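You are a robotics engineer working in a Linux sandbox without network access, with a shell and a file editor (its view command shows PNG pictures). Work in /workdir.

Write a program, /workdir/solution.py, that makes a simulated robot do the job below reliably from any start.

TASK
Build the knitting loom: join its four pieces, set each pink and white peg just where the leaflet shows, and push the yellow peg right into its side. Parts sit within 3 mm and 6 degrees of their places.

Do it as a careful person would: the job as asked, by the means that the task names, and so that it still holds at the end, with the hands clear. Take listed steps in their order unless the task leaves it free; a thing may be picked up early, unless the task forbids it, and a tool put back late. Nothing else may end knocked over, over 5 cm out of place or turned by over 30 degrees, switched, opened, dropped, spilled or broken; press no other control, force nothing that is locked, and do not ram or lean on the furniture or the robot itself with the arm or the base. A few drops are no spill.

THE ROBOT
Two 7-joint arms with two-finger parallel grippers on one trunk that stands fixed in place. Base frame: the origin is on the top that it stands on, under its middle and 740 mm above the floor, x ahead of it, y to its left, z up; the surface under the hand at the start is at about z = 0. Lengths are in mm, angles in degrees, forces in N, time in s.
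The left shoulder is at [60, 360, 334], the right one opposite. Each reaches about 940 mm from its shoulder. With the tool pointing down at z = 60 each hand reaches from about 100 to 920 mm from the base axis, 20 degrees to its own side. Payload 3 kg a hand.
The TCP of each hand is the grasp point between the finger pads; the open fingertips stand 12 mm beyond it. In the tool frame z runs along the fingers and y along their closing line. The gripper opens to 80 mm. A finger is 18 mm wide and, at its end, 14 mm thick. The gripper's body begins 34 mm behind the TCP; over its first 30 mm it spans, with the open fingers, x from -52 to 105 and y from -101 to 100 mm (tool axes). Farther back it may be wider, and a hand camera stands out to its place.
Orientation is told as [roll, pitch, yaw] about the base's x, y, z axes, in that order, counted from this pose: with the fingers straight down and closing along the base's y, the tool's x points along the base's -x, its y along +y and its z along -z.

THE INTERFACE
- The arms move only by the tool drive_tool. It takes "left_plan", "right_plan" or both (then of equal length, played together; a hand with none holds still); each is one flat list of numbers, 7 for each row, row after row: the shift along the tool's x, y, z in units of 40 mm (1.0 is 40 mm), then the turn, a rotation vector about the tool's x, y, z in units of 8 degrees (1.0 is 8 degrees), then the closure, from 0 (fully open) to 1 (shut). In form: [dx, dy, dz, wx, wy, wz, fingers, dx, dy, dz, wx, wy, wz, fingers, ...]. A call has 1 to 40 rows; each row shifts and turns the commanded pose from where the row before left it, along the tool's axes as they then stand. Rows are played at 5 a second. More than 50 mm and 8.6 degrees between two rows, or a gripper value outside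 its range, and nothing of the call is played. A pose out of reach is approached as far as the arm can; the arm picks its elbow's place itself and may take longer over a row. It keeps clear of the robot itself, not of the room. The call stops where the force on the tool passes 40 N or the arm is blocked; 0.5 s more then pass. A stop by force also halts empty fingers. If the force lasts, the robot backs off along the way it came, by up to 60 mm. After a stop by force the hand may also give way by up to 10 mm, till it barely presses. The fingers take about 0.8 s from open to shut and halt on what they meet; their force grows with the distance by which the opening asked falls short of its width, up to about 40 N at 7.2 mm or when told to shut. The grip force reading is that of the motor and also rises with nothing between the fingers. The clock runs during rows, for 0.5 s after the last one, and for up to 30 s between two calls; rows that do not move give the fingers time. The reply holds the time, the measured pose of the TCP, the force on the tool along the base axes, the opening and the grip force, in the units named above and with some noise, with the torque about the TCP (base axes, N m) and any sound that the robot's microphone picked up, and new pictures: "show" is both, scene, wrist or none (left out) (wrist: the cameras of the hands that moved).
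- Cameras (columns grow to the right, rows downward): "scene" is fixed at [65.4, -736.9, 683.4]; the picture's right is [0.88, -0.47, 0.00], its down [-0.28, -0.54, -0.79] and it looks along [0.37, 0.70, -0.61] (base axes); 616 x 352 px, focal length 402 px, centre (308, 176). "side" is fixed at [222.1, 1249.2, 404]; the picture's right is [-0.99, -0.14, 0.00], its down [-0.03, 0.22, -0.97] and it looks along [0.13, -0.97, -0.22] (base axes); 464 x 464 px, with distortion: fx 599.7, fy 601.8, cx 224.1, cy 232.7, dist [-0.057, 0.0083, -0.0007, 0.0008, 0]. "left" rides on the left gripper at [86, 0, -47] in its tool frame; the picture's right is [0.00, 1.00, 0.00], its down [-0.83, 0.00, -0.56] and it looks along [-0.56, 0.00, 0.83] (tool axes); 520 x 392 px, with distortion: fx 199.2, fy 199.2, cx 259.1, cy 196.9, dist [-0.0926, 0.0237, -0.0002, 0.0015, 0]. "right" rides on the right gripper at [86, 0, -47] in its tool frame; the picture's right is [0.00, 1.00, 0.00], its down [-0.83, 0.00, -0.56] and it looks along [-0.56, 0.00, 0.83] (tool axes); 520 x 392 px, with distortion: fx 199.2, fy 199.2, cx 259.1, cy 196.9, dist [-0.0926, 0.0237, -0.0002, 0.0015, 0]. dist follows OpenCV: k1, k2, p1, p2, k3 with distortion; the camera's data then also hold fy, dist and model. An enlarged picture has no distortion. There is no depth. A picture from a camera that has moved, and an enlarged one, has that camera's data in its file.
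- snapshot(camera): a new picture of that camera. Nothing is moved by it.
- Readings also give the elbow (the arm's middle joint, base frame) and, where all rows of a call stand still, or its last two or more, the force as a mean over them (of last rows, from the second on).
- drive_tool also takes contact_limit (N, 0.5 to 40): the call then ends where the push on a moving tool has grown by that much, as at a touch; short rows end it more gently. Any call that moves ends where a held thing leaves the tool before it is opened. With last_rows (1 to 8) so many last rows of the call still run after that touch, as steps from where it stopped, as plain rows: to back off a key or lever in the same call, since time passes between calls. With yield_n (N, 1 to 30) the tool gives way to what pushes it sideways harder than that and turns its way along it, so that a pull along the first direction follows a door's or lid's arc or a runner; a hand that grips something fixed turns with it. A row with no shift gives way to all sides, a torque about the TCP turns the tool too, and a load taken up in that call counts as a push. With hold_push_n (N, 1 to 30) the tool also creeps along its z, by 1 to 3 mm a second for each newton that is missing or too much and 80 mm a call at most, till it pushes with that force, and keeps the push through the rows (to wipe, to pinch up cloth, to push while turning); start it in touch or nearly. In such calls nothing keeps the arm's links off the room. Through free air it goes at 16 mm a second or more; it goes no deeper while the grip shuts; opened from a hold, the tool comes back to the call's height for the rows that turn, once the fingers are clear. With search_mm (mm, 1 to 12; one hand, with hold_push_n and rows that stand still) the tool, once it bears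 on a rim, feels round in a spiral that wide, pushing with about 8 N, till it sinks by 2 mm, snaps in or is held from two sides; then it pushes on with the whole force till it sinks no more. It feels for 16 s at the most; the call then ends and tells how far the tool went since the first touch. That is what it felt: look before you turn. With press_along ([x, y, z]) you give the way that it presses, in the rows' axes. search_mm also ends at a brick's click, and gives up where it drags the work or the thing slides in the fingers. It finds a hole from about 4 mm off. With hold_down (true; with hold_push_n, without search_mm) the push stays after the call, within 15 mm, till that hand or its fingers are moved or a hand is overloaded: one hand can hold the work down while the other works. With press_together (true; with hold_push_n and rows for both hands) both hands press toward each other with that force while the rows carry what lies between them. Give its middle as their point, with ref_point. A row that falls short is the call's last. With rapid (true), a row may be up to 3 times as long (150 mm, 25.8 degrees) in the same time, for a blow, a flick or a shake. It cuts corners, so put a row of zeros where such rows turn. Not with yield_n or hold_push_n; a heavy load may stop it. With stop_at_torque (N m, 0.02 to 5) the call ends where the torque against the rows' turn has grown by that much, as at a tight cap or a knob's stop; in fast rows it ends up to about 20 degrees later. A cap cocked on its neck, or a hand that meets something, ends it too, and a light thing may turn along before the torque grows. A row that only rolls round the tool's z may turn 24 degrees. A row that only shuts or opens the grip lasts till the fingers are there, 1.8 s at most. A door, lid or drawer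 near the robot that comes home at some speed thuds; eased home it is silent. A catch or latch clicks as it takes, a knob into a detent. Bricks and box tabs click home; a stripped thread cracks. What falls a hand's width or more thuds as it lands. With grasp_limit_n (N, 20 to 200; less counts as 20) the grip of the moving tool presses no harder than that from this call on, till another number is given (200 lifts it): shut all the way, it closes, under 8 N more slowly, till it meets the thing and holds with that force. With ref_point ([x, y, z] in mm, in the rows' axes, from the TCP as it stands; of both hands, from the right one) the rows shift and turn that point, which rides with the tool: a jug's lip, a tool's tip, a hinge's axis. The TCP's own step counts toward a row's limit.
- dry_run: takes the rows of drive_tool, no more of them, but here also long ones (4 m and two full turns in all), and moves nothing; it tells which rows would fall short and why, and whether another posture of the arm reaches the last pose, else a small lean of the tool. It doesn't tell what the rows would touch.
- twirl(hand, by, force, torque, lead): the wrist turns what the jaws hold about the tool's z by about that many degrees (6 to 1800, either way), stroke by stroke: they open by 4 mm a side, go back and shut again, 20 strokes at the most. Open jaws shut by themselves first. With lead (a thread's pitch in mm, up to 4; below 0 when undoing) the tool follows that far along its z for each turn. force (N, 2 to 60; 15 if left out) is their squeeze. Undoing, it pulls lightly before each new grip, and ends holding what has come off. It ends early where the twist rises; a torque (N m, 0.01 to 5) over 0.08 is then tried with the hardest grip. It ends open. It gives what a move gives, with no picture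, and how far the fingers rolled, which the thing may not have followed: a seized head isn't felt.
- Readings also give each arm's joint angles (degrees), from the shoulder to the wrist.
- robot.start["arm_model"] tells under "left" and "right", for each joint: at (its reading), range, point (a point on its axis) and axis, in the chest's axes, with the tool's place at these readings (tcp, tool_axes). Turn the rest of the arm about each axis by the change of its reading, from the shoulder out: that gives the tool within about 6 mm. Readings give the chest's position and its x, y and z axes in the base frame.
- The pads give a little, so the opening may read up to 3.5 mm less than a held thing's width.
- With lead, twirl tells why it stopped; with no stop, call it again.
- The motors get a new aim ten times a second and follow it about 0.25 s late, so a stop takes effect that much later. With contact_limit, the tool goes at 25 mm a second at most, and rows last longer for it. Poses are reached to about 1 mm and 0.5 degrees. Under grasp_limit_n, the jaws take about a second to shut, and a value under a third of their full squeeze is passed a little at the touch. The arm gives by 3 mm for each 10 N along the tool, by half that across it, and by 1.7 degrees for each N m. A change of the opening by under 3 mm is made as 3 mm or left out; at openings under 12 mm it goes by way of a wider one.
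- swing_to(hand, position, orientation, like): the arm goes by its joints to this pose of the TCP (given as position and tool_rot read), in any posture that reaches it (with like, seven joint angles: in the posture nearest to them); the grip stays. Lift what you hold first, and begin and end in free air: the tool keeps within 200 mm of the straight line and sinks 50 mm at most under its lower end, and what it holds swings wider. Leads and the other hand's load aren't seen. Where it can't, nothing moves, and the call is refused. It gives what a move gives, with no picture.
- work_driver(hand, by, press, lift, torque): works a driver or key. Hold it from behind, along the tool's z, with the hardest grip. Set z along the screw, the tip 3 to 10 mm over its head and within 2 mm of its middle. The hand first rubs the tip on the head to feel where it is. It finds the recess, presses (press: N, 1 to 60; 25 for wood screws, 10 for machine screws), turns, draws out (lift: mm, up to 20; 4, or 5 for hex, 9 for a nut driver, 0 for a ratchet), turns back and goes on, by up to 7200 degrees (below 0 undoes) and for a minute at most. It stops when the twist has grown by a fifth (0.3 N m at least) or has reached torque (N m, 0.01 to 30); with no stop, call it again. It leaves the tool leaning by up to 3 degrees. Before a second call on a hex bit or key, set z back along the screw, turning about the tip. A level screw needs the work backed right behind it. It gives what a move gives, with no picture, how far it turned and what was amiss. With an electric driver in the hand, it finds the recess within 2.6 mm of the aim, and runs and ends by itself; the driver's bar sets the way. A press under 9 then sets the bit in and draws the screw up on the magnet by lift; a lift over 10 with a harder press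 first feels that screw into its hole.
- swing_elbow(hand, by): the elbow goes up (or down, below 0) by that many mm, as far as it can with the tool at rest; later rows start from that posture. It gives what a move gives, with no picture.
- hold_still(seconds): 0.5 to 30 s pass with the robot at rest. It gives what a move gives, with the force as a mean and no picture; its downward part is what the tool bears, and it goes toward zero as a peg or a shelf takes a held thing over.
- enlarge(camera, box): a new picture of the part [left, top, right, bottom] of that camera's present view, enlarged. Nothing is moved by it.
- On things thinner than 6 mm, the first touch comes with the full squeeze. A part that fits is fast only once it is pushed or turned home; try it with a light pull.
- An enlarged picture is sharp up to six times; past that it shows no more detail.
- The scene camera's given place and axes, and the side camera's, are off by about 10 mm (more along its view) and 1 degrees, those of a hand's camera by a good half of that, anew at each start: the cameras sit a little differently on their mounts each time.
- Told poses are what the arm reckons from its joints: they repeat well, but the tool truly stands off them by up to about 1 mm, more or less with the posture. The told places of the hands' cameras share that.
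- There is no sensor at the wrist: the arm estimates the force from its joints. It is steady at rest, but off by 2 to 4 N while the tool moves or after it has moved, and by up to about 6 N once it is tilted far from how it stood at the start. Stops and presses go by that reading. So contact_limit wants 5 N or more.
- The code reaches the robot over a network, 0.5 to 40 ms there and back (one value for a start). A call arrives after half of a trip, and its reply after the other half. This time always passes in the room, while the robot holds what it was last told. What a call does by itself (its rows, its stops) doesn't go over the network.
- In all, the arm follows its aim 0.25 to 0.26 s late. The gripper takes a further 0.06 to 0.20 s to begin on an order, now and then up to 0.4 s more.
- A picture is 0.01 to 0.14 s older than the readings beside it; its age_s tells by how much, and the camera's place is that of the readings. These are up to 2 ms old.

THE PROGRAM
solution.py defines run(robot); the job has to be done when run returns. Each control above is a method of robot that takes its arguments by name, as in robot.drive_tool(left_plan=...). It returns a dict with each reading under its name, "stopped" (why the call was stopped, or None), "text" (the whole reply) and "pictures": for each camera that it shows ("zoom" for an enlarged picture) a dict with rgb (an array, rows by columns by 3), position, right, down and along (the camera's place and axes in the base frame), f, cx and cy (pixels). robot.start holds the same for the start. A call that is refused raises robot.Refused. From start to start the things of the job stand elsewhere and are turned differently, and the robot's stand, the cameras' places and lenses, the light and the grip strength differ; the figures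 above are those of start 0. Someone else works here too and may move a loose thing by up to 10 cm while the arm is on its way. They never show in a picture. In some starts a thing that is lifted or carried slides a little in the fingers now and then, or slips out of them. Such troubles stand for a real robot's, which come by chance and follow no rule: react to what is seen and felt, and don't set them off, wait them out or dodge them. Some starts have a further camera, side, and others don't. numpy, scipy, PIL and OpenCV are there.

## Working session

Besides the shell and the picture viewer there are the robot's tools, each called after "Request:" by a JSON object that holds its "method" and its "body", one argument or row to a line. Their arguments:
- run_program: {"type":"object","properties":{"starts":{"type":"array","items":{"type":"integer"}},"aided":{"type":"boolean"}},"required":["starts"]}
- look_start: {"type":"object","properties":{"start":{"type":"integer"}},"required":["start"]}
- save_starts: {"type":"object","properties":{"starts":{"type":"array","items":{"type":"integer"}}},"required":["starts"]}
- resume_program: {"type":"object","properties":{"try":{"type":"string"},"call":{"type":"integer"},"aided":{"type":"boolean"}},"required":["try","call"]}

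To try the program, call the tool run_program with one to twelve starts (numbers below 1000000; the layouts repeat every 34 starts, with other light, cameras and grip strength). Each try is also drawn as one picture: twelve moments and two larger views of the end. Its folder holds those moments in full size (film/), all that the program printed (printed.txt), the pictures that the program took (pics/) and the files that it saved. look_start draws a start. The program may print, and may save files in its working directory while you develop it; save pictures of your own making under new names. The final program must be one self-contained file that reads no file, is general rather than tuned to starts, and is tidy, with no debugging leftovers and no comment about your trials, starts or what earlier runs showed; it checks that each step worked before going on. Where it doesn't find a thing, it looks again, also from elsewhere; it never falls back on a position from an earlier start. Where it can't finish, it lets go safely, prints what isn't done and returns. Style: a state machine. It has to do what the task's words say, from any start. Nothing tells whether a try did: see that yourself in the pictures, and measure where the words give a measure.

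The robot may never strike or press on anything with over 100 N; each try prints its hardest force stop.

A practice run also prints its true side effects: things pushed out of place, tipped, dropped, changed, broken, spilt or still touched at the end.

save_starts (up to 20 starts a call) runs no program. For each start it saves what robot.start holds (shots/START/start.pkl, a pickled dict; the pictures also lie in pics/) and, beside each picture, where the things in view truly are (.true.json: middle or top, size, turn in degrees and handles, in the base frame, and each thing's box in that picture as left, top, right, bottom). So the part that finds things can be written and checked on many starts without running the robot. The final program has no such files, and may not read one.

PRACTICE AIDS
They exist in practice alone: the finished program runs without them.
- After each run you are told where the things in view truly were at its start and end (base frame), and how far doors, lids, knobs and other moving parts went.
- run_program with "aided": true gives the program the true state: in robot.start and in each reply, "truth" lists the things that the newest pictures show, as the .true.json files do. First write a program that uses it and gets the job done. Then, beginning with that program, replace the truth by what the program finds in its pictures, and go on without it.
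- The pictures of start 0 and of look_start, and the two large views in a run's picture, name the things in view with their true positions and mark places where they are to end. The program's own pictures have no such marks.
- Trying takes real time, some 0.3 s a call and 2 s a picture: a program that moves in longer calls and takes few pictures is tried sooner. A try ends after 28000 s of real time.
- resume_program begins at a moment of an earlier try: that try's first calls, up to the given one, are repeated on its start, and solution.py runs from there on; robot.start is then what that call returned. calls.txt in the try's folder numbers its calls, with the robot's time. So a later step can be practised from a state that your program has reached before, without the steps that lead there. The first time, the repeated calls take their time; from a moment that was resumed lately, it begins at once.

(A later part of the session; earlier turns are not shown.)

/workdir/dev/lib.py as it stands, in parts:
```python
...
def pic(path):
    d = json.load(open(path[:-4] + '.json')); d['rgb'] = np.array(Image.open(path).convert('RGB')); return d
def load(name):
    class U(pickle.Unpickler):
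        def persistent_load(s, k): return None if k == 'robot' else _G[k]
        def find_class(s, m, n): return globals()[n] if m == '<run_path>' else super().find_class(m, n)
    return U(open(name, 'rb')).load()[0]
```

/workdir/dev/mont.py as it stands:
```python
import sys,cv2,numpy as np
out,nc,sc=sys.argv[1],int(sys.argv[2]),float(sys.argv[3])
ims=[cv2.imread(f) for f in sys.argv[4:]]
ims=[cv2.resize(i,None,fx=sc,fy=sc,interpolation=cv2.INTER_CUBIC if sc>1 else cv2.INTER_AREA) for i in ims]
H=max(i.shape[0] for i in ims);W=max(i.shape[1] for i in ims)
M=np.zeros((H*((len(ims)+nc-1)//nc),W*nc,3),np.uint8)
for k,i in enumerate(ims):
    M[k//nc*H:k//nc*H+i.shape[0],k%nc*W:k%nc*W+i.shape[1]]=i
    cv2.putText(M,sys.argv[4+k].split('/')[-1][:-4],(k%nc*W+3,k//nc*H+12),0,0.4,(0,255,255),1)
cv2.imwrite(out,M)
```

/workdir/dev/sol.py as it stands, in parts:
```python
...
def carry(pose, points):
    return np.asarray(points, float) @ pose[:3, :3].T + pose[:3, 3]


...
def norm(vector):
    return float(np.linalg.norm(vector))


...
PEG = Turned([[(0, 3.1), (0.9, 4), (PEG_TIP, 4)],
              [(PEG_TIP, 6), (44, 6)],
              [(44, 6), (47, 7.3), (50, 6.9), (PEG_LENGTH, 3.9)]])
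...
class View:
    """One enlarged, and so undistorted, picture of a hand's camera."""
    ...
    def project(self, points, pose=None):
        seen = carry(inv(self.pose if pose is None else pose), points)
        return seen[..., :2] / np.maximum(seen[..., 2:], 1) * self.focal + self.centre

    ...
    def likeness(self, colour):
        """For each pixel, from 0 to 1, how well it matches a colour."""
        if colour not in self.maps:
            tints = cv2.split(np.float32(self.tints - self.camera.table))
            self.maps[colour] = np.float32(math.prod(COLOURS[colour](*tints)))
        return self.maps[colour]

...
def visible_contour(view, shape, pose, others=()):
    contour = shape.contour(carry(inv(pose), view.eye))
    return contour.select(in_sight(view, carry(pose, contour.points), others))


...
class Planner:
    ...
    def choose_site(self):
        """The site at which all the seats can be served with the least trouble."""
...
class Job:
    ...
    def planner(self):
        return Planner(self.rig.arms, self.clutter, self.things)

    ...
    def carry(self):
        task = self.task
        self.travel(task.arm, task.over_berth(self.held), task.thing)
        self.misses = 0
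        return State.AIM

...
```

```bash
cd /workdir && cat dev/tail.py dev/lib.py dev/sum.py && ls runs/037_start41 | head -30 && tail -20 runs/037_start41/log.txt; cat runs/037_start41/printed.txt | tail; tail -5 runs/037_start41/calls.txt
```

```text
import pickle, os, time, io, traceback
np.set_printoptions(precision=2, suppress=True, linewidth=200)
class DEV: calls = 0; state = ''; log = None; job = None; n = 0; t0 = time.time()
def say(*a):
    DEV.log.write(' '.join(str(round(float(x), 2)) if isinstance(x, float) else str(x) for x in a) + '\n'); DEV.log.flush()
_G = {k: v for k, v in globals().items() if isinstance(v, (type, Prism, Turned))}
for _n in ('BAR_GRASPS', 'BEND_GRASPS', 'UPRIGHT_GRASPS', 'LYING_GRASPS', 'CRADLE_GRASPS'):
    for _k, _g in enumerate(globals()[_n]): _G[f'{_n}{_k}'] = _g
_ID = {id(v): k for k, v in _G.items()}
def dev_dump(job, name):
    class P(pickle.Pickler):
        def persistent_id(s, o): return 'robot' if o is job.rig.robot else _ID.get(id(o))
    keep = job.rig.readings; job.rig.readings = {k: v for k, v in keep.items() if k != 'pictures'}
    P(open(name, 'wb')).dump((job, DEV.calls, DEV.state)); job.rig.readings = keep
def dev_load(name, robot):
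    class U(pickle.Unpickler):
        def persistent_load(s, k): return robot if k == 'robot' else _G[k]
    return U(open(name, 'rb')).load()
_call = Rig.call
def call(self, control, **a):
    DEV.calls += 1
    r = _call(self, control, **a)
    if r.get('stopped') or r.get('sound'): say('    !', DEV.calls, control, r.get('stopped'), r.get('sound') or '', [r.get(h + '_wrist_force') for h in ('right', 'left')])
    if control == 'dry_run' and 'every' not in r['text']: say('    dry', r['text'][:200])
    return r
Rig.call = call
_fit = fit_shape
def fit_shape(shape, colours, guess, views, slack, reach, others=(), axes=np.eye(4)):
    f = _fit(shape, colours, guess, views, slack, reach, others, axes)
    if len(views) == 1 and DEV.state != 'survey':
        v = views[0]; sc = 1.5
        if not hasattr(v, 'im'): v.im = cv2.resize(v.rgb[..., ::-1], None, fx=sc, fy=sc, interpolation=cv2.INTER_CUBIC); v.nm = f'd{DEV.calls:04d}_{DEV.state}.jpg'
        c = visible_contour(v, shape, f.pose, others)
        for u in v.project(carry(f.pose, c.points)): cv2.circle(v.im, tuple(int(x) for x in np.clip(((u+.5)*sc-.5)*16, -1e6, 1e6)), 14, (0, 0, 255), -1, cv2.LINE_AA, 4)
        for m in f.matches:
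            for u, e in zip(m.pixels, m.misses(f.pose)):
                if abs(e) < .9: cv2.circle(v.im, tuple(int(x) for x in ((u+.5)*sc-.5)*16), 16, (0, 255, 0), -1, cv2.LINE_AA, 4)
        cv2.imwrite(v.nm, v.im)
        mid = carry(guess, shape.middle); d = axes[:3, :3].T @ (carry(f.pose, shape.middle) - mid)
        say('      fit', DEV.calls, type(shape).__name__[0], '+'.join(sorted(colours)), 'r', reach, 'q', f.quality, 'n', sum(m.sought for m in f.matches), d, axes[:3, :3].T @ untwist(f.pose @ inv(guess))[3:])
    return f
_measure = Job.measure
def measure(self):
    p = _measure(self); say('    meas', untwist(p), 'F', self.task.arm.force, 'w', self.task.arm.width); return p
Job.measure = measure
def _wrap(name):
    f = getattr(Job, name)
    def g(self):
        DEV.state = name
        if name in ('choose', 'fetch', 'recover', 'inspect', 'carry'): dev_dump(self, f'st{DEV.calls:04d}_{name}.pkl')
        say(name.upper(), 'call', DEV.calls, 'clock', self.rig.readings['clock'], 'real', round(time.time() - DEV.t0))
        try: r = f(self)
        except Trouble as t: say('  TROUBLE', t); print('call', DEV.calls, end=' '); raise
        t = self.task
        if name == 'choose' and t:
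            st = t.arm.stance
            say('  task', t.thing.name, t.origin[:3, 3].round(), '->', t.berth.seat or 'spot', t.berth.pose[:3, 3].round(), t.arm.name, 'cost', t.cost, 'pick', st(t.pick).round(), 'put', st(t.berth.pose @ t.grasp.pose).round())
        if name == 'plan_site': say('  site', self.loom.site[:2, 3], yaw_of(self.loom.site))
        if name == 'survey':
            say('  found', dict(Counter(x.colour + ('' if x.shape is PEG else '_f') for x in self.things)), 'lying', sum(x.shape is PEG and not x.upright for x in self.things) - 1, 'seated', len(self.loom.parts))
        if name == 'aim' and t.berth.seat == 'teal bar':
            a, b = map(open_socket, t.berth.hosts, BENDS); say('  gap error', norm(a - b) - 125.0, [wrap(yaw_of(h.pose) - yaw_of(t.berth.pose) - k) for h, k in zip(t.berth.hosts, (0, 180))])
        return r
    setattr(Job, name, g)
for _s in State:
    if _s is not State.END: _wrap(_s.name.lower())
_take = Loom.take
def take(self, seat, thing):
    if DEV.state == 'check' and seat != 'purple bar': say('  seated', seat, 'misfit', self.misfit(seat, thing), carry(inv(self.berth(seat).pose), thing.pose[:3, 3]))
    _take(self, seat, thing)
Loom.take = take
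_try = Arm.try_move
def try_move(self, *p, **k):
    if DEV.state == 'release' and k.get('contact_limit'): say('  rock')
    return _try(self, *p, **k)
Arm.try_move = try_move
_shc = side_hole_contrast
def side_hole_contrast(v, p):
    c = _shc(v, p); say('  side hole contrast', c); return c
MOST_SETBACKS = 3
def run(robot):
    DEV.log = open('log.txt', 'w')
    if 'arm_model' in robot.start and robot.start['clock'] == 0: job = Job(robot)
    else:
        job, DEV.calls, state = dev_load(open('/workdir/dev/resume.txt').read().strip(), robot)
        job.rig.readings.update(robot.start)
        first = getattr(Job, state); sv = Job.survey
        def once(self): Job.survey = sv; return first(self)
        Job.survey = once
    try: job.run()
    except Exception: say(traceback.format_exc()); raise
    print('tasks', job.tasks_begun, 'setbacks', sum(1 for l in open('log.txt') if 'TROUBLE' in l), 'calls', DEV.calls, 'clock', job.rig.readings['clock'], 'real', round(time.time() - DEV.t0))
import sys, json, glob, os
from PIL import Image
exec(open('/workdir/dev/sol.py').read()); exec(open('/workdir/dev/tail.py').read())
DEV.log = sys.stdout; DEV.state = 'survey'
def pic(path):
    d = json.load(open(path[:-4] + '.json')); d['rgb'] = np.array(Image.open(path).convert('RGB')); return d
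def load(name):
    class U(pickle.Unpickler):
        def persistent_load(s, k): return None if k == 'robot' else _G[k]
        def find_class(s, m, n): return globals()[n] if m == '<run_path>' else super().find_class(m, n)
    return U(open(name, 'rb')).load()[0]
"""dev/sum.py RUNPREFIX: short summary of each log"""
import sys, glob, re
for d in sorted(glob.glob(f'/workdir/runs/{sys.argv[1]}*')):
    L = open(d + '/log.txt').read().splitlines(); print('==', d.split('/')[-1])
    cur = ''; aims = 0
    for l in L:
        if l.startswith('  task'):
            w = l.split(); m = re.search(r'task (\w+ \w+) \[(.*?)\] -> (.*?) \[.*?\] (\w+) cost (\S+) pick \[(.*?)\] put \[(.*?)\]', l)
            if cur: print(cur)
            cur = f"{call:>4} {m[1] if m[3]=='spot' else m[3]}{'>spot' if m[3]=='spot' else ''} {m[4][0]} c{float(m[5]):.1f} L{float(m[6].split()[4]):.0f}/{float(m[7].split()[4]):.0f} "
        elif l.startswith('CHOOSE'): call = l.split()[2]
        elif l.startswith('ENTER'): cur += 'e'
        elif l.startswith('  gap'): cur += f"(gap {l.split()[2]})"
        elif l.startswith('  seated'): cur += ' ok ' + l.split('misfit')[1].split()[0]
        elif l.startswith('  TROUBLE') or l.startswith('  rock'): cur += f'\n   !! {last} {l.strip()}'
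        elif l.startswith('    !') and 'changed by as much' not in l: cur += '\n   !! ' + l.strip()[:110]
        elif l.startswith('  found') or l.startswith('  site'): cur += '\n   ' + l.strip()
        elif l.startswith('    dry'): cur += 'd'
        elif l.startswith('INSPECT') or l.startswith('PARK') or 'Error' in l: cur += '\n' + l
        if re.match('[A-Z_]+ call', l): last = ' '.join(l.split()[:3])
    print(cur)
calls.txt
d0057_find_side_hole.jpg
film
film.png
log.txt
pics
printed.txt
solution.py
st0053_choose.pkl
st0057_choose.pkl
SURVEY call 0 clock 0.0 real 0
  found {'teal_f': 3, 'purple_f': 1, 'wood_f': 3, 'pink': 7, 'white': 7, 'yellow': 1} lying 1 seated 0
CHOOSE call 53 clock 32.3 real 169
FIND_SIDE_HOLE call 53 clock 32.3 real 169
      fit 57 P purple r 6 q 1.0 n 277 [-0.25  0.81  0.65] [0.44 0.08 0.08]
  side hole contrast 0.0
CHOOSE call 57 clock 72.0 real 185
PLAN_SITE call 57 clock 72.0 real 185
53 32.3 s swing_to
54 64.5 s swing_to
55 64.5 s dry_run
56 72.0 s drive_tool
57 72.0 s enlarge
```

```bash
cd /workdir && cat > dev/a1.py <<'E'
exec(open('/workdir/dev/lib.py').read())
import time, resource, cProfile, pstats
job = load('/workdir/runs/037_start41/st0057_choose.pkl')
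t=time.time()
pr=cProfile.Profile(); pr.enable()
s = job.planner.choose_site()
pr.disable()
print(s, time.time()-t, resource.getrusage(resource.RUSAGE_SELF).ru_maxrss/1e3)
pstats.Stats(pr).sort_stats('cumtime').print_stats(14)
E
timeout 500 python3 dev/a1.py; grep -h -A1 "PLAN_SITE" runs/037*/log.txt | head -30; grep -h -A2 "PLAN_SITE" runs/037*/log.txt | grep CHOOSE; free -m
```

```text
[[ -0.71  -0.71   0.   420.  ]
 [  0.71  -0.71   0.   195.  ]
 [ -0.     0.     1.     0.  ]
 [  0.     0.     0.     1.  ]] 15.959981679916382 608.536
         10491759 function calls (10475115 primitive calls) in 15.957 seconds

   Ordered by: cumulative time
   List reduced from 199 to 14 due to restriction <14>

   ncalls  tottime  percall  cumtime  percall filename:lineno(function)
        1    0.144    0.144   15.960   15.960 <string>:1611(choose_site)
    20784    0.131    0.000    8.855    0.000 <string>:1461(rate)
102955/86311    0.040    0.000    7.145    0.000 {built-in method builtins.sorted}
       73    3.083    0.042    7.101    0.097 <string>:1580(sites)
   132192    0.132    0.000    6.781    0.000 <string>:1517(settings)
    14854    0.060    0.000    5.394    0.000 <string>:1173(hand_gap)
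    14854    0.998    0.000    4.668    0.000 <string>:1162(gap)
       20    0.016    0.001    2.922    0.146 <string>:1503(holds)
    14854    0.748    0.000    2.627    0.000 <string>:103(box_distance)
   262100    2.366    0.000    2.366    0.000 {method 'reduce' of 'numpy.ufunc' objects}
    41568    0.427    0.000    1.753    0.000 <string>:1040(spare_reach)
    14856    0.009    0.000    1.259    0.000 {method 'max' of 'numpy.ndarray' objects}
   133579    0.298    0.000    1.174    0.000 <string>:1283(berth)


PLAN_SITE call 57 clock 73.1 real 169
  site [420. 210.] 135.0
--
PLAN_SITE call 57 clock 72.0 real 185
--
PLAN_SITE call 57 clock 73.6 real 178
  site [375. 180.] 45.0
--
PLAN_SITE call 56 clock 39.1 real 286
  site [345.  75.] -15.0
--
PLAN_SITE call 57 clock 72.5 real 192
  site [345. 210.] 45.0
--
PLAN_SITE call 56 clock 39.2 real 295
  site [405. 555.] -90.0
--
PLAN_SITE call 56 clock 39.9 real 288
  site [360.  60.] -75.0
--
PLAN_SITE call 56 clock 38.9 real 315
  site [345. 210.] 45.0
CHOOSE call 57 clock 73.1 real 324
CHOOSE call 57 clock 73.6 real 342
CHOOSE call 56 clock 39.1 real 332
CHOOSE call 57 clock 72.5 real 351
CHOOSE call 56 clock 39.2 real 331
CHOOSE call 56 clock 39.9 real 332
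CHOOSE call 56 clock 38.9 real 340
               total        used        free      shared  buff/cache   available
Mem:            3984         358        3039          13         822        3625
Swap:              0           0           0
```

```bash
cd /workdir && python3 dev/sum.py 037_start43; grep -n "SEAT call 519" runs/037_start43/log.txt; awk '/CHOOSE call 4[7-9][0-9]/{p=1} p{print} /SURVEY call 5/{exit}' runs/037_start43/log.txt | cut -c1-200 | tail -70
```

```text
== 037_start43

   found {'teal_f': 3, 'purple_f': 1, 'wood_f': 3, 'pink': 7, 'white': 7, 'yellow': 1} lying 0 seated 0
   site [375. 180.] 45.0
  57 purple bar l c6.6 L30/30 
  77 left bend l c0.5 L-0/-0 e ok 1.5
 108 right bend r c0.1 L-0/1 e ok 1.44
 140 teal bar>spot r c6.8 L47/47 
 158 teal bar r c0.1 L-0/-0 (gap 0.46)e ok 0.7
 183 pink peg 7 l c0.4 L0/0 e ok 0.53
 211 pink peg 4 l c0.6 L-0/-0 e ok 0.37
 234 pink peg 3 l c0.6 L-0/-0 e ok 0.39
 258 pink peg 2 l c0.6 L-0/-0 e ok 0.14
 281 pink peg 1 l c0.6 L-0/0 e ok 0.14
 304 pink peg 5 r c0.6 L-0/-0 e ok 0.24
 327 pink peg 6 r c0.6 L0/0 e ok 0.39
 350 white peg 6 r c0.3 L-0/0 e ok 0.8
 371 white peg 5 r c0.3 L-0/-1 e ok 0.94
 399 white peg 1 r c0.4 L-0/0 e ok 0.26
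 424 white peg 2 r c0.6 L-0/0 e ok 0.67
 448 white peg 4 r c0.7 L-0/-0 e ok 0.56
 473 white peg 7 r c0.7 L0/-0 e ok 0.2
 496 white peg 3 r c0.8 L0/-0 ee
   !! SEAT call 519 TROUBLE the white peg did not go home
   found {'wood_f': 3, 'purple_f': 1, 'teal_f': 3, 'pink': 6, 'white': 6, 'yellow': 1} lying 0 seated 16
   found {'wood_f': 3, 'teal_f': 3, 'purple_f': 1, 'pink': 7, 'white': 5, 'yellow': 1} lying 0 seated 16
   !! CHOOSE call 632 TROUBLE no white peg is to be seen
   found {'wood_f': 3, 'purple_f': 1, 'teal_f': 3, 'pink': 7, 'white': 6, 'yellow': 1} lying 0 seated 17
   found {'purple_f': 1, 'wood_f': 3, 'teal_f': 3, 'pink': 7, 'white': 6, 'yellow': 1} lying 0 seated 17
   found {'wood_f': 3, 'purple_f': 1, 'teal_f': 3, 'pink': 7, 'white': 5, 'yellow': 1} lying 0 seated 16
   !! CHOOSE call 779 TROUBLE no white peg is to be seen
PARK call 779 clock 1085.9 real 1609
657:SEAT call 519 clock 775.4 real 1216
      fit 492 T white r 2 q 0.84 n 45 [-0.02 -0.09  0.13] [-0.13  0.62 -0.  ]
      fit 492 G teal r 2.5 q 0.58 n 66 [ 0.4  -0.13 -0.16] [ 0.15  0.03 -0.11]
    meas [-0.76  0.36  0.26 -0.28  0.16 -1.01] F [0.5 1.3 5.3] w 11.3
RELEASE call 492 clock 735.2 real 1174
      fit 494 T white r 7.35 q 0.53 n 108 [-0.09  0.13 -1.04] [-0.62 -0.05  0.02]
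CHECK call 495 clock 738.8 real 1178
      fit 496 G purple+teal r 8 q 0.76 n 290 [-0.44 -0.05 -0.45] [-0.09  0.04  0.28]
      fit 496 G teal r 2 q 0.74 n 171 [-0.44  0.3  -0.08] [-0.3  -0.08 -1.4 ]
      fit 496 T white r 6 q 0.78 n 87 [-0.01 -0.12  0.2 ] [ 0.41 -0.16 -0.  ]
  seated white peg 7 misfit 0.2 [-0.06 -0.07  0.2 ]
CHOOSE call 496 clock 738.8 real 1178
  task white peg [ 332. -770.   10.] -> white peg 3 [430. 272.   7.] right cost 0.8 pick [-56. 492.  44.  34.   0.  -0.] put [ 60. 732.  41. 108.  -0.   0.]
FETCH call 497 clock 738.8 real 1180
      fit 500 T white r 6 q 1.0 n 86 [-1.15  1.25  0.27] [-0.11 -0.14 -0.  ]
      fit 503 T white r 3 q 0.64 n 107 [ 0.29  0.07 -0.46] [-0.27  0.02  0.  ]
CARRY call 504 clock 753.2 real 1189
AIM call 506 clock 763.2 real 1198
      fit 507 T white r 9 q 0.46 n 72 [-6.27 -0.    4.41] [ 0.42  2.57 -0.09]
      fit 507 G purple+teal r 8 q 0.82 n 515 [ 0.43  0.31 -0.05] [-0.09 -0.07 -0.31]
      fit 507 G teal r 2 q 0.83 n 169 [ 0.14 -0.13 -0.2 ] [-0.1   0.04 -0.74]
ENTER call 507 clock 763.2 real 1199
      fit 509 T white r 2 q 0.46 n 70 [-1.03  0.3   0.46] [ 0.23  2.09 -0.04]
      fit 509 T white r 7 q 0.35 n 62 [0.85 0.02 1.3 ] [ -0.49 -15.94  -0.  ]
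      fit 509 G teal r 2.5 q 0.82 n 82 [-0.47  0.07 -0.82] [0.06 0.25 0.34]
    meas [-1.05 -0.   17.76 -0.09  0.28 -0.4 ] F [-0.8  0.5  3.1] w 11.3
      fit 511 T white r 2 q 0.45 n 71 [-0.38 -0.02  0.58] [ 0.55  0.08 -0.02]
      fit 511 T white r 7 q 0.33 n 67 [-3.05 -0.31  2.54] [ 0.11  1.3  -0.26]
      fit 511 G teal r 2.5 q 0.79 n 80 [ 0.71  0.19 -0.63] [-0.02  0.17 -0.14]
    meas [ 0.38 -0.09 16.42 -0.15  0.18 -0.28] F [ 0.4 -0.3  4.6] w 11.3
      fit 513 T white r 2 q 0.43 n 53 [-0.17 -0.08  0.37] [ 0.6   1.36 -0.05]
      fit 513 T white r 7 q 0.4 n 52 [ 0.26 -0.05  0.26] [ 0.78 -0.58 -0.16]
      fit 513 G teal r 2.5 q 0.64 n 69 [-0.01 -0.1  -0.54] [-0.19  0.07 -0.23]
    meas [-0.11 -1.08 10.33 -0.16  0.1   0.48] F [ 0.1 -0.2 11. ] w 11.3
AIM call 514 clock 770.9 real 1209
      fit 515 T white r 9 q 0.32 n 69 [-2.26  0.02  1.49] [-0.05  1.73  0.08]
      fit 515 G purple+teal r 8 q 0.82 n 421 [ 0.1  -0.02  0.01] [-0.06 -0.11 -0.07]
      fit 515 G teal r 2 q 0.81 n 145 [ 0.08 -0.18 -0.13] [-0.08 -0.03 -0.7 ]
ENTER call 515 clock 770.9 real 1210
      fit 517 T white r 2 q 0.39 n 66 [-1.1   0.21  0.78] [ 0.26  0.92 -0.05]
      fit 517 T white r 7 q 0.37 n 63 [-4.98 -0.47  4.06] [-0.12  1.38 -0.04]
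      fit 517 G teal r 2.5 q 0.73 n 82 [-0.05  0.2  -0.73] [0.09 0.17 0.11]
    meas [-0.25  0.35 17.56  0.    0.2  -0.28] F [0.4 0.6 2.4] w 11.3
      fit 519 T white r 2 q 0.27 n 45 [ 0.1  -0.41  0.3 ] [ 0.23 -0.09 -0.01]
      fit 519 T white r 7 q 0.28 n 43 [-4.79 -0.26  3.67] [-0.3  12.79  0.03]
      fit 519 G teal r 2.5 q 0.57 n 60 [ 0.38 -0.1  -0.64] [-0.17  0.17 -0.53]
    meas [-0.31 -0.28  9.27 -0.37  0.15  0.26] F [-0.9 -1.3 10.1] w 11.3
SEAT call 519 clock 775.4 real 1216
      fit 520 T white r 2 q 0.35 n 48 [-0.97 -0.   -0.13] [ 1.57  1.2  -0.09]
      fit 520 T white r 7 q 0.37 n 41 [-5.52 -0.39  4.05] [ 0.75 11.44 -0.01]
      fit 520 G teal r 2.5 q 0.47 n 60 [ 0.17  0.23 -0.4 ] [-0.28  0.08  0.79]
    meas [-0.59 -0.2   9.07 -0.47  0.04 -0.54] F [-0.9 -1.3 10.1] w 11.3
    ! 521 drive_tool stopped in row 5 (right hand): the force on the tool changed by as much as was asked; the commanded pose now lies on the row's line, as far along as the tool got  [[0.2, 0.8, 5.7]
      fit 522 T white r 2 q 0.12 n 51 [ 0.43  0.17 -0.54] [-0.22  0.34  0.01]
      fit 522 T white r 7 q 0.32 n 38 [ 1.04 -0.28  0.92] [ -1.43 -12.89  -0.01]
      fit 522 G teal r 2.5 q 0.66 n 59 [-0.06  0.15 -0.34] [-0.19 -0.04  0.31]
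    meas [-0.87 -0.02  9.03 -0.22 -0.08 -0.85] F [0.2 0.8 5.7] w 11.3
    ! 523 drive_tool stopped in row 5 (right hand): the force on the tool changed by as much as was asked; the commanded pose now lies on the row's line, as far along as the tool got  [[1.3, 0.2, 4.1]
      fit 524 T white r 2 q 0.24 n 51 [-0.14  0.34 -0.2 ] [ 0.11  1.13 -0.05]
      fit 524 T white r 7 q 0.31 n 36 [-1.59 -0.2   2.12] [ 1.22 -6.22 -0.02]
      fit 524 G teal r 2.5 q 0.58 n 60 [-0.16  0.36 -0.49] [-0.28  0.    0.54]
    meas [-1.76 -0.01  9.23 -0.31 -0.01 -1.4 ] F [1.3 0.2 4.1] w 11.3
    ! 525 drive_tool stopped in row 5 (right hand): the force on the tool changed by as much as was asked; the commanded pose now lies on the row's line, as far along as the tool got  [[1.3, -0.6, 3.1
      fit 526 T white r 2 q 0.23 n 48 [ 0.4   0.07 -0.45] [ 1.02  0.58 -0.09]
      fit 526 T white r 7 q 0.33 n 42 [-4.29 -0.42  3.11] [ 0.32  6.21 -0.18]
      fit 526 G teal r 2.5 q 0.57 n 58 [ 0.27 -0.16 -0.41] [-0.2  -0.14 -0.04]
    meas [-1.12  0.    9.06 -0.19 -0.15 -1.35] F [ 1.3 -0.6  3.1] w 11.3
  TROUBLE the white peg did not go home
RECOVER call 526 clock 781.9 real 1232
    ! 530 drive_tool stopped in row 8 (right hand): the force on the tool changed by as much as was asked; the commanded pose now lies on the row's line, as far along as the tool got  [[0.2, 0.2, 2.9]
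SURVEY call 532 clock 799.3 real 1246
```

```bash
cd /workdir && ls runs/037_start43/d050* runs/037_start43/d051* && python3 dev/mont.py /tmp/m.png 3 0.6 runs/037_start43/d0503* runs/037_start43/d0507* runs/037_start43/d0509* runs/037_start43/d0513* runs/037_start43/d0519* runs/037_start43/d0526*
```

```text
runs/037_start43/d0500_fetch.jpg
runs/037_start43/d0503_fetch.jpg
runs/037_start43/d0507_aim.jpg
runs/037_start43/d0509_enter.jpg
runs/037_start43/d0511_enter.jpg
runs/037_start43/d0513_enter.jpg
runs/037_start43/d0515_aim.jpg
runs/037_start43/d0517_enter.jpg
runs/037_start43/d0519_enter.jpg
```

View /tmp/m.png

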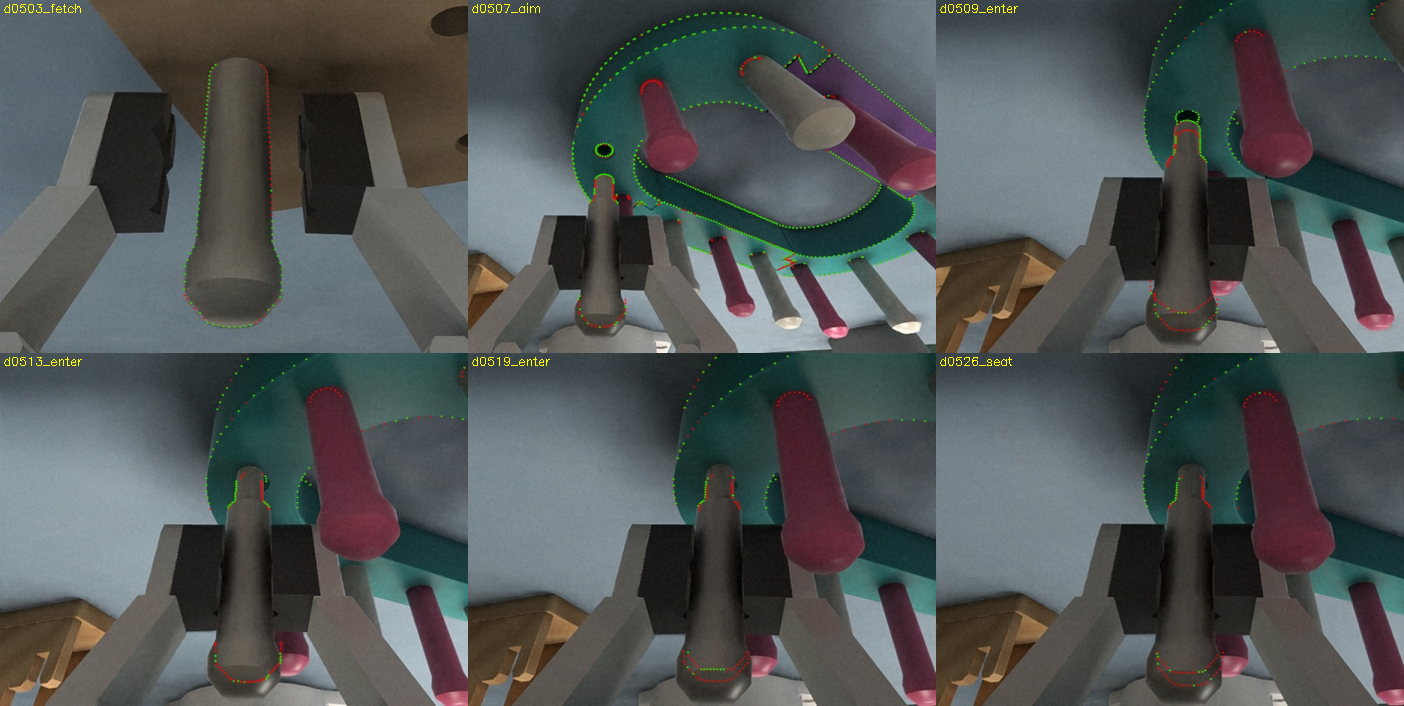

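```bash
cd /workdir && cat > dev/a2.py <<'E'
import glob,re,numpy as np,sys
for d in sorted(glob.glob('/workdir/runs/03[0-9]*')):
    try: L=open(d+'/log.txt').read().splitlines()
    except: continue
    out=[]
    for i,l in enumerate(L):
        if l.startswith('AIM') and i+1<len(L) and 'fit' in L[i+1]:
            m=re.search(r'fit (\d+) (\w) (\S+) r (\S+) q (\S+) n (\d+) \[(.*?)\] \[(.*?)\]',L[i+1])
            s=np.array(m[7].split(),float); r=np.array(m[8].split(),float)
            if np.linalg.norm(s)>1.8 or np.linalg.norm(r)>2.5 or float(m[5])<0.55:
                out.append(f"   {m[1]} {m[2]} {m[3]} q{m[5]} n{m[6]} {s.round(1)} {r.round(1)} {'again' if not L[i-1].startswith(('CARRY','    !','    dry')) else ''}")
    print(d.split('/')[-1], sum(l.startswith('AIM') for l in L)); print('\n'.join(out[:14]))
E
python3 dev/a2.py
```

```text
030_start11 17
   240 T pink q0.84 n73 [-2.3  0.   1.3] [ 0.4  1.5 -0.1] 
   265 T pink q0.68 n73 [-4.2  0.1  2.9] [ 0.5  2.4 -0. ] 
   403 T white q0.89 n76 [-1.6  0.3  0.8] [-0.5  1.6 -0.1] 
   430 T white q0.94 n78 [-2.7  0.2  4.6] [-0.4  0.4  0. ] 
030_start25 20
   206 T pink q0.76 n74 [-1.8 -0.3  1.2] [ 0.2  1.  -0. ] 
   232 T pink q0.9 n73 [-1.6 -0.2  0.9] [-0.   0.6  0.1] 
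   356 T white q0.71 n76 [-1.4 -0.1  2. ] [-0.6 -0.9  0.6] 
   462 T white q0.71 n80 [ 2.1 -0.2  3.3] [ -1.  -20.2   0.9] 
   476 T white q0.85 n81 [-0.4  0.3 -1.1] [ 1.1 19.  -0.6] again
030_start4 19
   254 T pink q0.88 n74 [-2.8  0.   1.6] [ 0.   2.8 -0.1] 
   307 T pink q1.0 n72 [-2.4  0.   1.2] [ 0.3  1.7 -0. ] 
   416 T pink q0.77 n73 [-1.8  0.1  1.4] [ 0.2  0.5 -0.2] 
   493 T white q0.97 n71 [-2.8  0.   1.6] [0.2 2.  0. ] 
   522 T white q0.89 n75 [-2.2  0.2  1. ] [-0.4  1.6  0.1] 
   545 T white q1.0 n75 [-1.5  0.   1.2] [ 0.1  1.4 -0. ] 
   570 T white q0.85 n73 [-2.1 -0.   1.4] [0.2 1.2 0.1] 
030_start9 0

031_start4 0

032_start4 0

033_start4 0

034_start4 0

035_start25 0

036_start25 6

037_start37 28
   72 P purple q0.32 n183 [-3.9 -0.5 -3.3] [ 0.1 -5.   1.3] 
   388 T pink q0.85 n75 [-2.4 -0.   1.2] [-0.1  2.  -0.2] 
   535 T white q0.88 n68 [-2.2  0.   1. ] [-0.2  1.7 -0. ] 
   574 T white q0.41 n75 [-5.7  0.2  4.5] [ 0.4  2.  -0. ] 
   580 T white q0.32 n71 [-1.7  0.   1. ] [-0.3  1.6 -0. ] again
   586 T white q0.29 n69 [-2.5  0.1  1.2] [ 0.1  3.  -0.1] again
037_start41 0

037_start43 20
   221 T pink q0.67 n72 [-4.2  0.1  2.8] [0.  2.3 0.1] 
   245 T pink q0.85 n72 [-3.4  0.   2. ] [0.3 2.5 0. ] 
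   268 T pink q0.7 n74 [-3.7  0.1  2.6] [0.4 2.4 0.1] 
   507 T white q0.46 n72 [-6.3 -0.   4.4] [ 0.4  2.6 -0.1] 
   515 T white q0.32 n69 [-2.3  0.   1.5] [-0.   1.7  0.1] again
037_start44 29
   110 P teal q0.93 n235 [ 1.  -1.4  1.2] [ 0.8  0.2 -1.2] 
   282 T pink q0.63 n71 [-5.  -0.3  3.4] [0.2 2.5 0.1] 
   371 T pink q0.85 n74 [-2.7 -0.2  1.8] [ 0.1  1.  -0.3] 
   465 T white q0.83 n78 [-2.1  0.   0.7] [0.2 1.7 0.1] 
   531 T white q0.9 n79 [-2.5  0.1  1. ] [-0.2  2.5 -0. ] 
   539 T white q0.59 n69 [-6.1  0.2  4.2] [ 0.   2.2 -0. ] again
   595 T white q0.86 n79 [-1.8 -0.   0.4] [ 0.4  1.3 -0.1] 
037_start48 24
   210 T pink q0.82 n74 [-2.5 -0.   1.5] [0.1 1.5 0. ] 
   285 T pink q0.96 n74 [-2.4 -0.   1.4] [-0.1  0.7  0.1] 
   401 T white q0.91 n75 [-2.8 -0.1  1.4] [-0.1  2.   0.2] 
   573 T white q0.75 n72 [-1.8 -0.1  0.9] [-0.4  5.3  0. ] 
   646 T white q0.8 n76 [-1.9  0.1  1. ] [-0.1  1.4 -0.1] 
037_start56 27
   614 T white q0.91 n92 [4.5 0.1 3.8] [-0.1 -3.2  0.1] 
   744 T white q0.54 n82 [ 1.8  0.2 -2.9] [ 0.8 -2.9 -0.7] 
   814 T white q0.78 n76 [-2.   0.3  0.7] [ 0.1  1.9 -0. ] 
037_start57 42
   67 P purple q0.96 n181 [-1.2  0.1  4.3] [-0.1  0.1 -0.6] 
   126 P teal q0.33 n242 [3.9 2.5 3.3] [-3.5 -0.3  0.2] 
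   143 P teal q0.89 n150 [-0.8  0.3  4.2] [ 0.3  0.3 -0.2] 
   167 P teal q0.97 n161 [-1.6  0.1  3.9] [-0.1  0.5 -0.1] 
   199 T pink q0.58 n72 [-4.3 -0.2  3. ] [0.2 2.6 0. ] 
   254 T pink q1.0 n76 [-1.9 -0.1  0.8] [0.2 1.  0.1] 
   438 T white q1.0 n71 [-2.3  0.   1.4] [-0.1  1.8 -0. ] 
   603 T white q0.94 n69 [-4.4 -0.   2.2] [-0.1  1.3 -0.1] 
   633 T white q0.8 n69 [-2.2 -0.1  1.1] [ 0.5  1.2 -0.1] 
   675 T white q0.97 n70 [-2.4  0.   1.5] [-0.3  1.6  0. ] 
   744 T white q0.9 n71 [-1.6  0.1  1.1] [-0.2  1.1  0.2] 
   752 T white q0.89 n70 [-2.2  0.   1.5] [-0.2  2.   0.2] again
037_start63 22
   153 P teal q0.46 n181 [ 0.3  0.1 -0.1] [-0.  -0.2 -0.1] 
   274 T pink q1.0 n74 [-1.9  0.2  1.1] [ 0.  1. -0.] 
   550 T white q0.79 n72 [-2.1  0.1  1.6] [-0.   1.2  0.1] 
```

```bash
cd /workdir && ls runs/037_start43/pics | sed -n '1,3p;100,103p' && grep -c enlarge runs/037_start43/calls.txt && ls runs/037_start43/pics/*.png | wc -l && ls runs/037_start43/st05* && cat runs/037_start43/pics/$(ls runs/037_start43/pics | sed -n '101p')
```

```text
000_left.json
000_left.png
000_right.json
101_zoom.png
103_zoom.json
103_zoom.png
105_zoom.json
409
413
runs/037_start43/st0504_carry.pkl
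runs/037_start43/st0526_recover.pkl
{"position": [403.7, 70.1, 86.9], "right": [-0.2685, -0.9633, 0.0057], "down": [-0.8024, 0.2269, 0.5519], "along": [-0.533, 0.1436, -0.8338], "f": 342.3, "cx": 413.0, "cy": 204.5, "age_s": 0.021}
```

```bash
cd /workdir && cat > dev/a3.py <<'E'
exec(open('/workdir/dev/lib.py').read())
ims=[]
for run, st, call in (('037_start43','0504',507),('037_start43','0218',221),('037_start37','0571',574),('037_start44','0279',282)):
    f=sorted(glob.glob(f'/workdir/runs/{run}/st*_carry.pkl')); f=[x for x in f if int(x.split('/st')[-1][:4])<call][-1]
    job=load(f); t=job.task
    v=View(pic(f'/workdir/runs/{run}/pics/{call:03d}_zoom.png'), t.arm.camera, t.arm.width)
    pose=v.tool@job.gripped
    u=v.project(carry(pose,PEG.bounds)); x0,y0=np.int32(u.min(0)-15); x1,y1=np.int32(u.max(0)+15); y1=min(y1,v.size[1]); x0=max(x0,0)
    S=4
    a=cv2.resize(v.rgb[y0:y1,x0:x1,::-1],None,fx=S,fy=S,interpolation=cv2.INTER_CUBIC)
    a=np.uint8(255*(a/255)**0.6)
    b=cv2.resize(np.uint8(255*v.likeness(t.thing.colour))[y0:y1,x0:x1],None,fx=S,fy=S,interpolation=cv2.INTER_NEAREST); b=cv2.cvtColor(b,cv2.COLOR_GRAY2BGR)
    c=visible_contour(v,PEG,pose)
    for p in v.project(carry(pose,c.points)):
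        q=tuple(int(k) for k in ((p-[x0,y0]+.5)*S-.5)); cv2.circle(a,q,1,(0,255,0),-1); cv2.circle(b,q,1,(0,0,255),-1)
    ims+= [a,b]
H=max(i.shape[0] for i in ims)
cv2.imwrite('/tmp/m.png',np.hstack([np.pad(i,((0,H-i.shape[0]),(0,4),(0,0))) for i in ims])[:, :])
im=cv2.imread('/tmp/m.png'); print(im.shape); cv2.imwrite('/tmp/m.png',cv2.resize(im,None,fx=1700/im.shape[1],fy=1700/im.shape[1],interpolation=cv2.INTER_AREA))
E
python3 dev/a3.py
```

```text
Traceback (most recent call last):
  File "/workdir/dev/a3.py", line 6, in <module>
    v=View(pic(f'/workdir/runs/{run}/pics/{call:03d}_zoom.png'), t.arm.camera, t.arm.width)
           ~~~^^^^^^^^^^^^^^^^^^^^^^^^^^^^^^^^^^^^^^^^^^^^^^^^^
  File "<string>", line 6, in pic
FileNotFoundError: [Errno 2] No such file or directory: '/workdir/runs/037_start43/pics/221_zoom.json'
```

View /tmp/m.png

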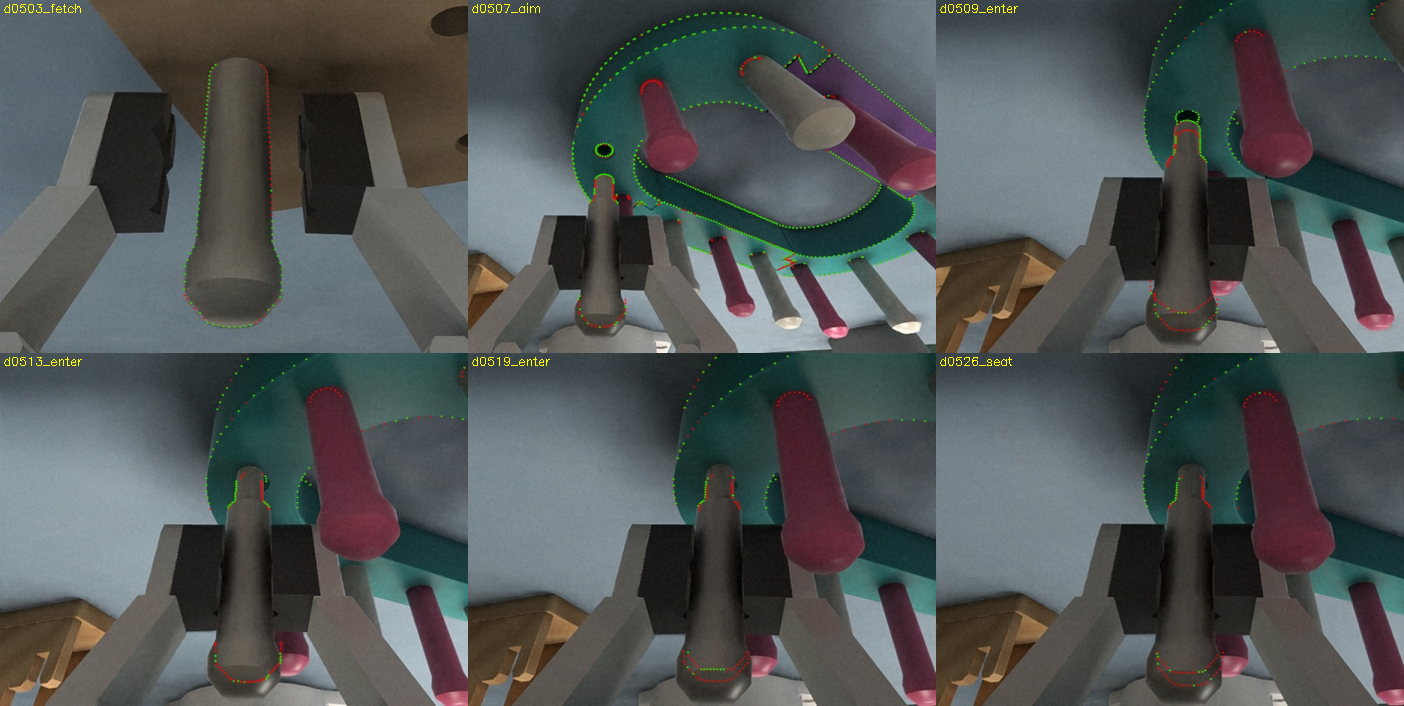

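```bash
cd /workdir && cat >> dev/lib.py <<'E'
_PM = {}
def callpic(run, call):
    """the picture taken at a call of a run"""
    if run not in _PM:
        calls = [int(l.split()[0]) for l in open(f'/workdir/runs/{run}/calls.txt') if 'enlarge' in l]
        files = sorted(glob.glob(f'/workdir/runs/{run}/pics/*_zoom.png'), key=lambda f: int(os.path.basename(f).split('_')[0]))
        _PM[run] = dict(zip(calls[::-1], files[::-1]))
    return pic(_PM[run][call])
def before(run, call, state):
    fs = sorted(glob.glob(f'/workdir/runs/{run}/st*_{state}.pkl'))
    return load([x for x in fs if int(x.split('/st')[-1][:4]) < call][-1])
E
sed -i "s#pic(f'/workdir/runs/{run}/pics/{call:03d}_zoom.png')#callpic(run,call)#" dev/a3.py && python3 dev/a3.py
```

```text
(1088, 3280, 3)
```

View /tmp/m.png

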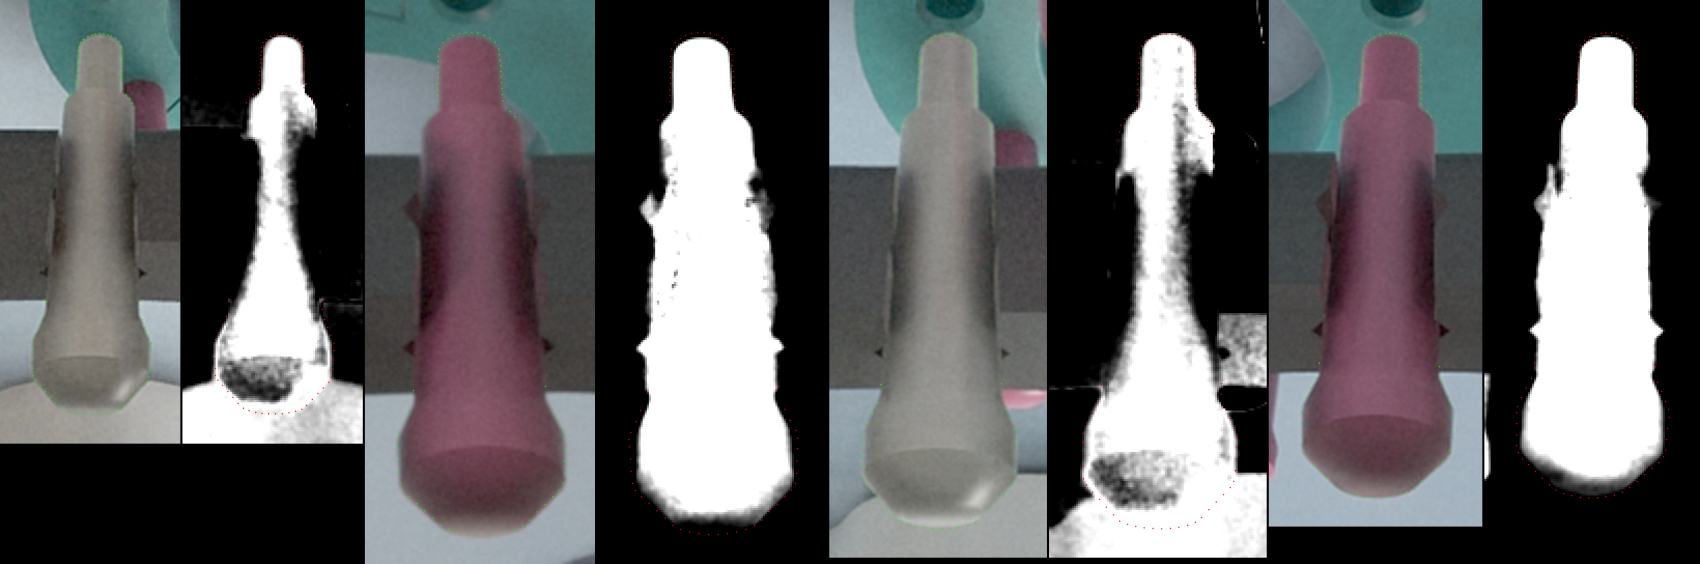

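```bash
cd /workdir && for r in 56 57 48; do grep -n -B4 "TROUBLE" runs/037_start$r/log.txt | cut -c1-190; echo; done
```

```text
366-CHECK call 318 clock 421.9 real 843
367-      fit 319 G purple+teal r 8 q 0.93 n 404 [ 0.46 -0.59  0.16] [-0.02  0.04 -0.32]
368-      fit 319 G purple r 2 q 0.94 n 251 [0.02 0.01 0.23] [-0.11  0.31 -0.07]
369-      fit 319 T pink r 6 q 0.53 n 75 [-0.26 -0.08  0.75] [0.05 0.05 0.  ]
370:  TROUBLE the pink peg is not where it was
--
419-CHECK call 403 clock 527.0 real 971
420-      fit 404 G purple+teal r 8 q 0.88 n 363 [0.56 0.5  0.41] [-0.13 -0.    0.23]
421-      fit 404 G purple r 2 q 0.91 n 228 [-0.05 -0.09  0.57] [0.07 0.25 0.06]
422-      fit 404 T pink r 6 q 0.55 n 75 [-0.16 -0.06  0.56] [-0.36  0.21  0.  ]
423:  TROUBLE the pink peg is not where it was
--
712-CHOOSE call 657 clock 883.4 real 1342
713-  task white peg [ 142. -242.    5.] -> spot [ 255. -109.    5.] left cost 8.31 pick [-80. 613.  16.  77.  30.  -0.] put [-69. 532.  16. -21.  30.   0.]
714-FETCH call 658 clock 883.4 real 1343
715-      fit 661 T white r 6 q 0.49 n 150 [ 3.53  0.41 -0.22] [ 0.01  0.17 -1.41]
716:  TROUBLE the white peg is not where it was
--
742-RELEASE call 746 clock 1024.3 real 1467
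743-      fit 748 T white r 6.6 q 0.48 n 155 [ 1.3   0.32 -0.82] [ 0.08 -0.57 -0.27]
744-CHECK call 749 clock 1027.6 real 1470
745-      fit 750 T white r 6 q 0.45 n 138 [ 0.62 -0.02 -0.18] [0.12 0.05 0.  ]
746:  TROUBLE the white peg is not where it was

707-  task white peg [ 328. -836.    9.] -> white peg 1 [313.  41.   6.] right cost 0.96 pick [-61. 546.  43.   4.  -0.  -0.] put [ 58. 474.  40.  16.   0.   1.]
708-FETCH call 533 clock 719.6 real 1169
709-      fit 536 T white r 6 q 0.7 n 73 [ 1.37 -2.85 -0.34] [ 0.25 -0.17 -0.  ]
710-      fit 539 T white r 3 q 0.26 n 89 [ 0.36 -0.36 -1.67] [-0.03  0.17 -0.  ]
711:  TROUBLE the white peg is not where it was
--
1057-  task yellow peg [ 419. -607.   15.] -> yellow peg [316.  18.   8.] right cost 3.93 pick [-35. 408.  22.   7.   0.   0.] put [ 58. 435.  14. -44.  -1.  -0.]
1058-FETCH call 814 clock 1060.5 real 1560
1059-      fit 818 T yellow r 6 q 0.81 n 132 [ 1.67 -1.03 -0.2 ] [0.01 0.03 0.24]
1060-    ! 820 drive_tool stopped in row 5 (right hand): the force on the tool changed by as much as was asked; the commanded pose now lies on the row's line, as far along as the tool got  [
1061:  TROUBLE the right hand did not arrive: stopped in row 5 (right hand): the force on the tool changed by as much as was asked; the commanded pose now lies on the row's line, as far alon
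--
1066-  task yellow peg [ 419. -606.   15.] -> yellow peg [315.  16.  11.] right cost 5.09 pick [-35. 407.  22. 187.  -0.  -0.] put [ 58. 434.  18. 136.  -0.   0.]
1067-FETCH call 874 clock 1122.9 real 1650
1068-      fit 877 T yellow r 6 q 0.83 n 136 [ 2.08 -1.05 -0.93] [-0.17 -0.32  0.19]
1069-    ! 879 drive_tool stopped in row 5 (right hand): the force on the tool changed by as much as was asked; the commanded pose now lies on the row's line, as far along as the tool got  [
1070:  TROUBLE the right hand did not arrive: stopped in row 5 (right hand): the force on the tool changed by as much as was asked; the commanded pose now lies on the row's line, as far alon
--
1075-  task yellow peg [ 419. -607.   16.] -> yellow peg [315.  16.  11.] right cost 3.93 pick [-35. 407.  22.   7.  -0.  -0.] put [ 58. 434.  18. -44.  -0.  -0.]
1076-FETCH call 933 clock 1210.2 real 1729
1077-      fit 936 T yellow r 6 q 0.72 n 134 [ 1.93 -1.12 -0.28] [0.   0.   0.48]
1078-    ! 938 drive_tool stopped in row 5 (right hand): the force on the tool changed by as much as was asked; the commanded pose now lies on the row's line, as far along as the tool got  [
1079:  TROUBLE the right hand did not arrive: stopped in row 5 (right hand): the force on the tool changed by as much as was asked; the commanded pose now lies on the row's line, as far alon

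596-  task white peg [ 280. -573.    6.] -> spot [ 262. -737.    5.] right cost 6.48 pick [-40. 290.  16. 127. -15.  -0.] put [-60. 450.  15.  30. -15.   0.]
597-FETCH call 486 clock 576.0 real 1007
598-      fit 490 T white r 6 q 1.0 n 84 [ 0.35 -1.46  0.01] [-0.04 -0.02 -0.07]
599-      fit 493 T white r 3 q 0.0 n 0 [0. 0. 0.] [0. 0. 0.]
600:  TROUBLE the white peg is not where it was
```

```bash
cd /workdir && python3 dev/mont.py /tmp/m.png 4 0.55 runs/037_start56/d0319* runs/037_start56/d0404* runs/037_start56/d0661* runs/037_start56/d0750* runs/037_start57/d0539* runs/037_start57/d0818* runs/037_start57/d0877* runs/037_start48/d0490* runs/037_start48/d0493*; sed -n 1060p runs/037_start57/log.txt;  sed -n 1069p runs/037_start57/log.txt
```

```text
    ! 820 drive_tool stopped in row 5 (right hand): the force on the tool changed by as much as was asked; the commanded pose now lies on the row's line, as far along as the tool got  [[-1.5, -0.9, 0.6], [0.7, -0.2, -0.4]]
    ! 879 drive_tool stopped in row 5 (right hand): the force on the tool changed by as much as was asked; the commanded pose now lies on the row's line, as far along as the tool got  [[-0.6, -0.4, 1.6], [-0.6, 0.1, -1.0]]
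```

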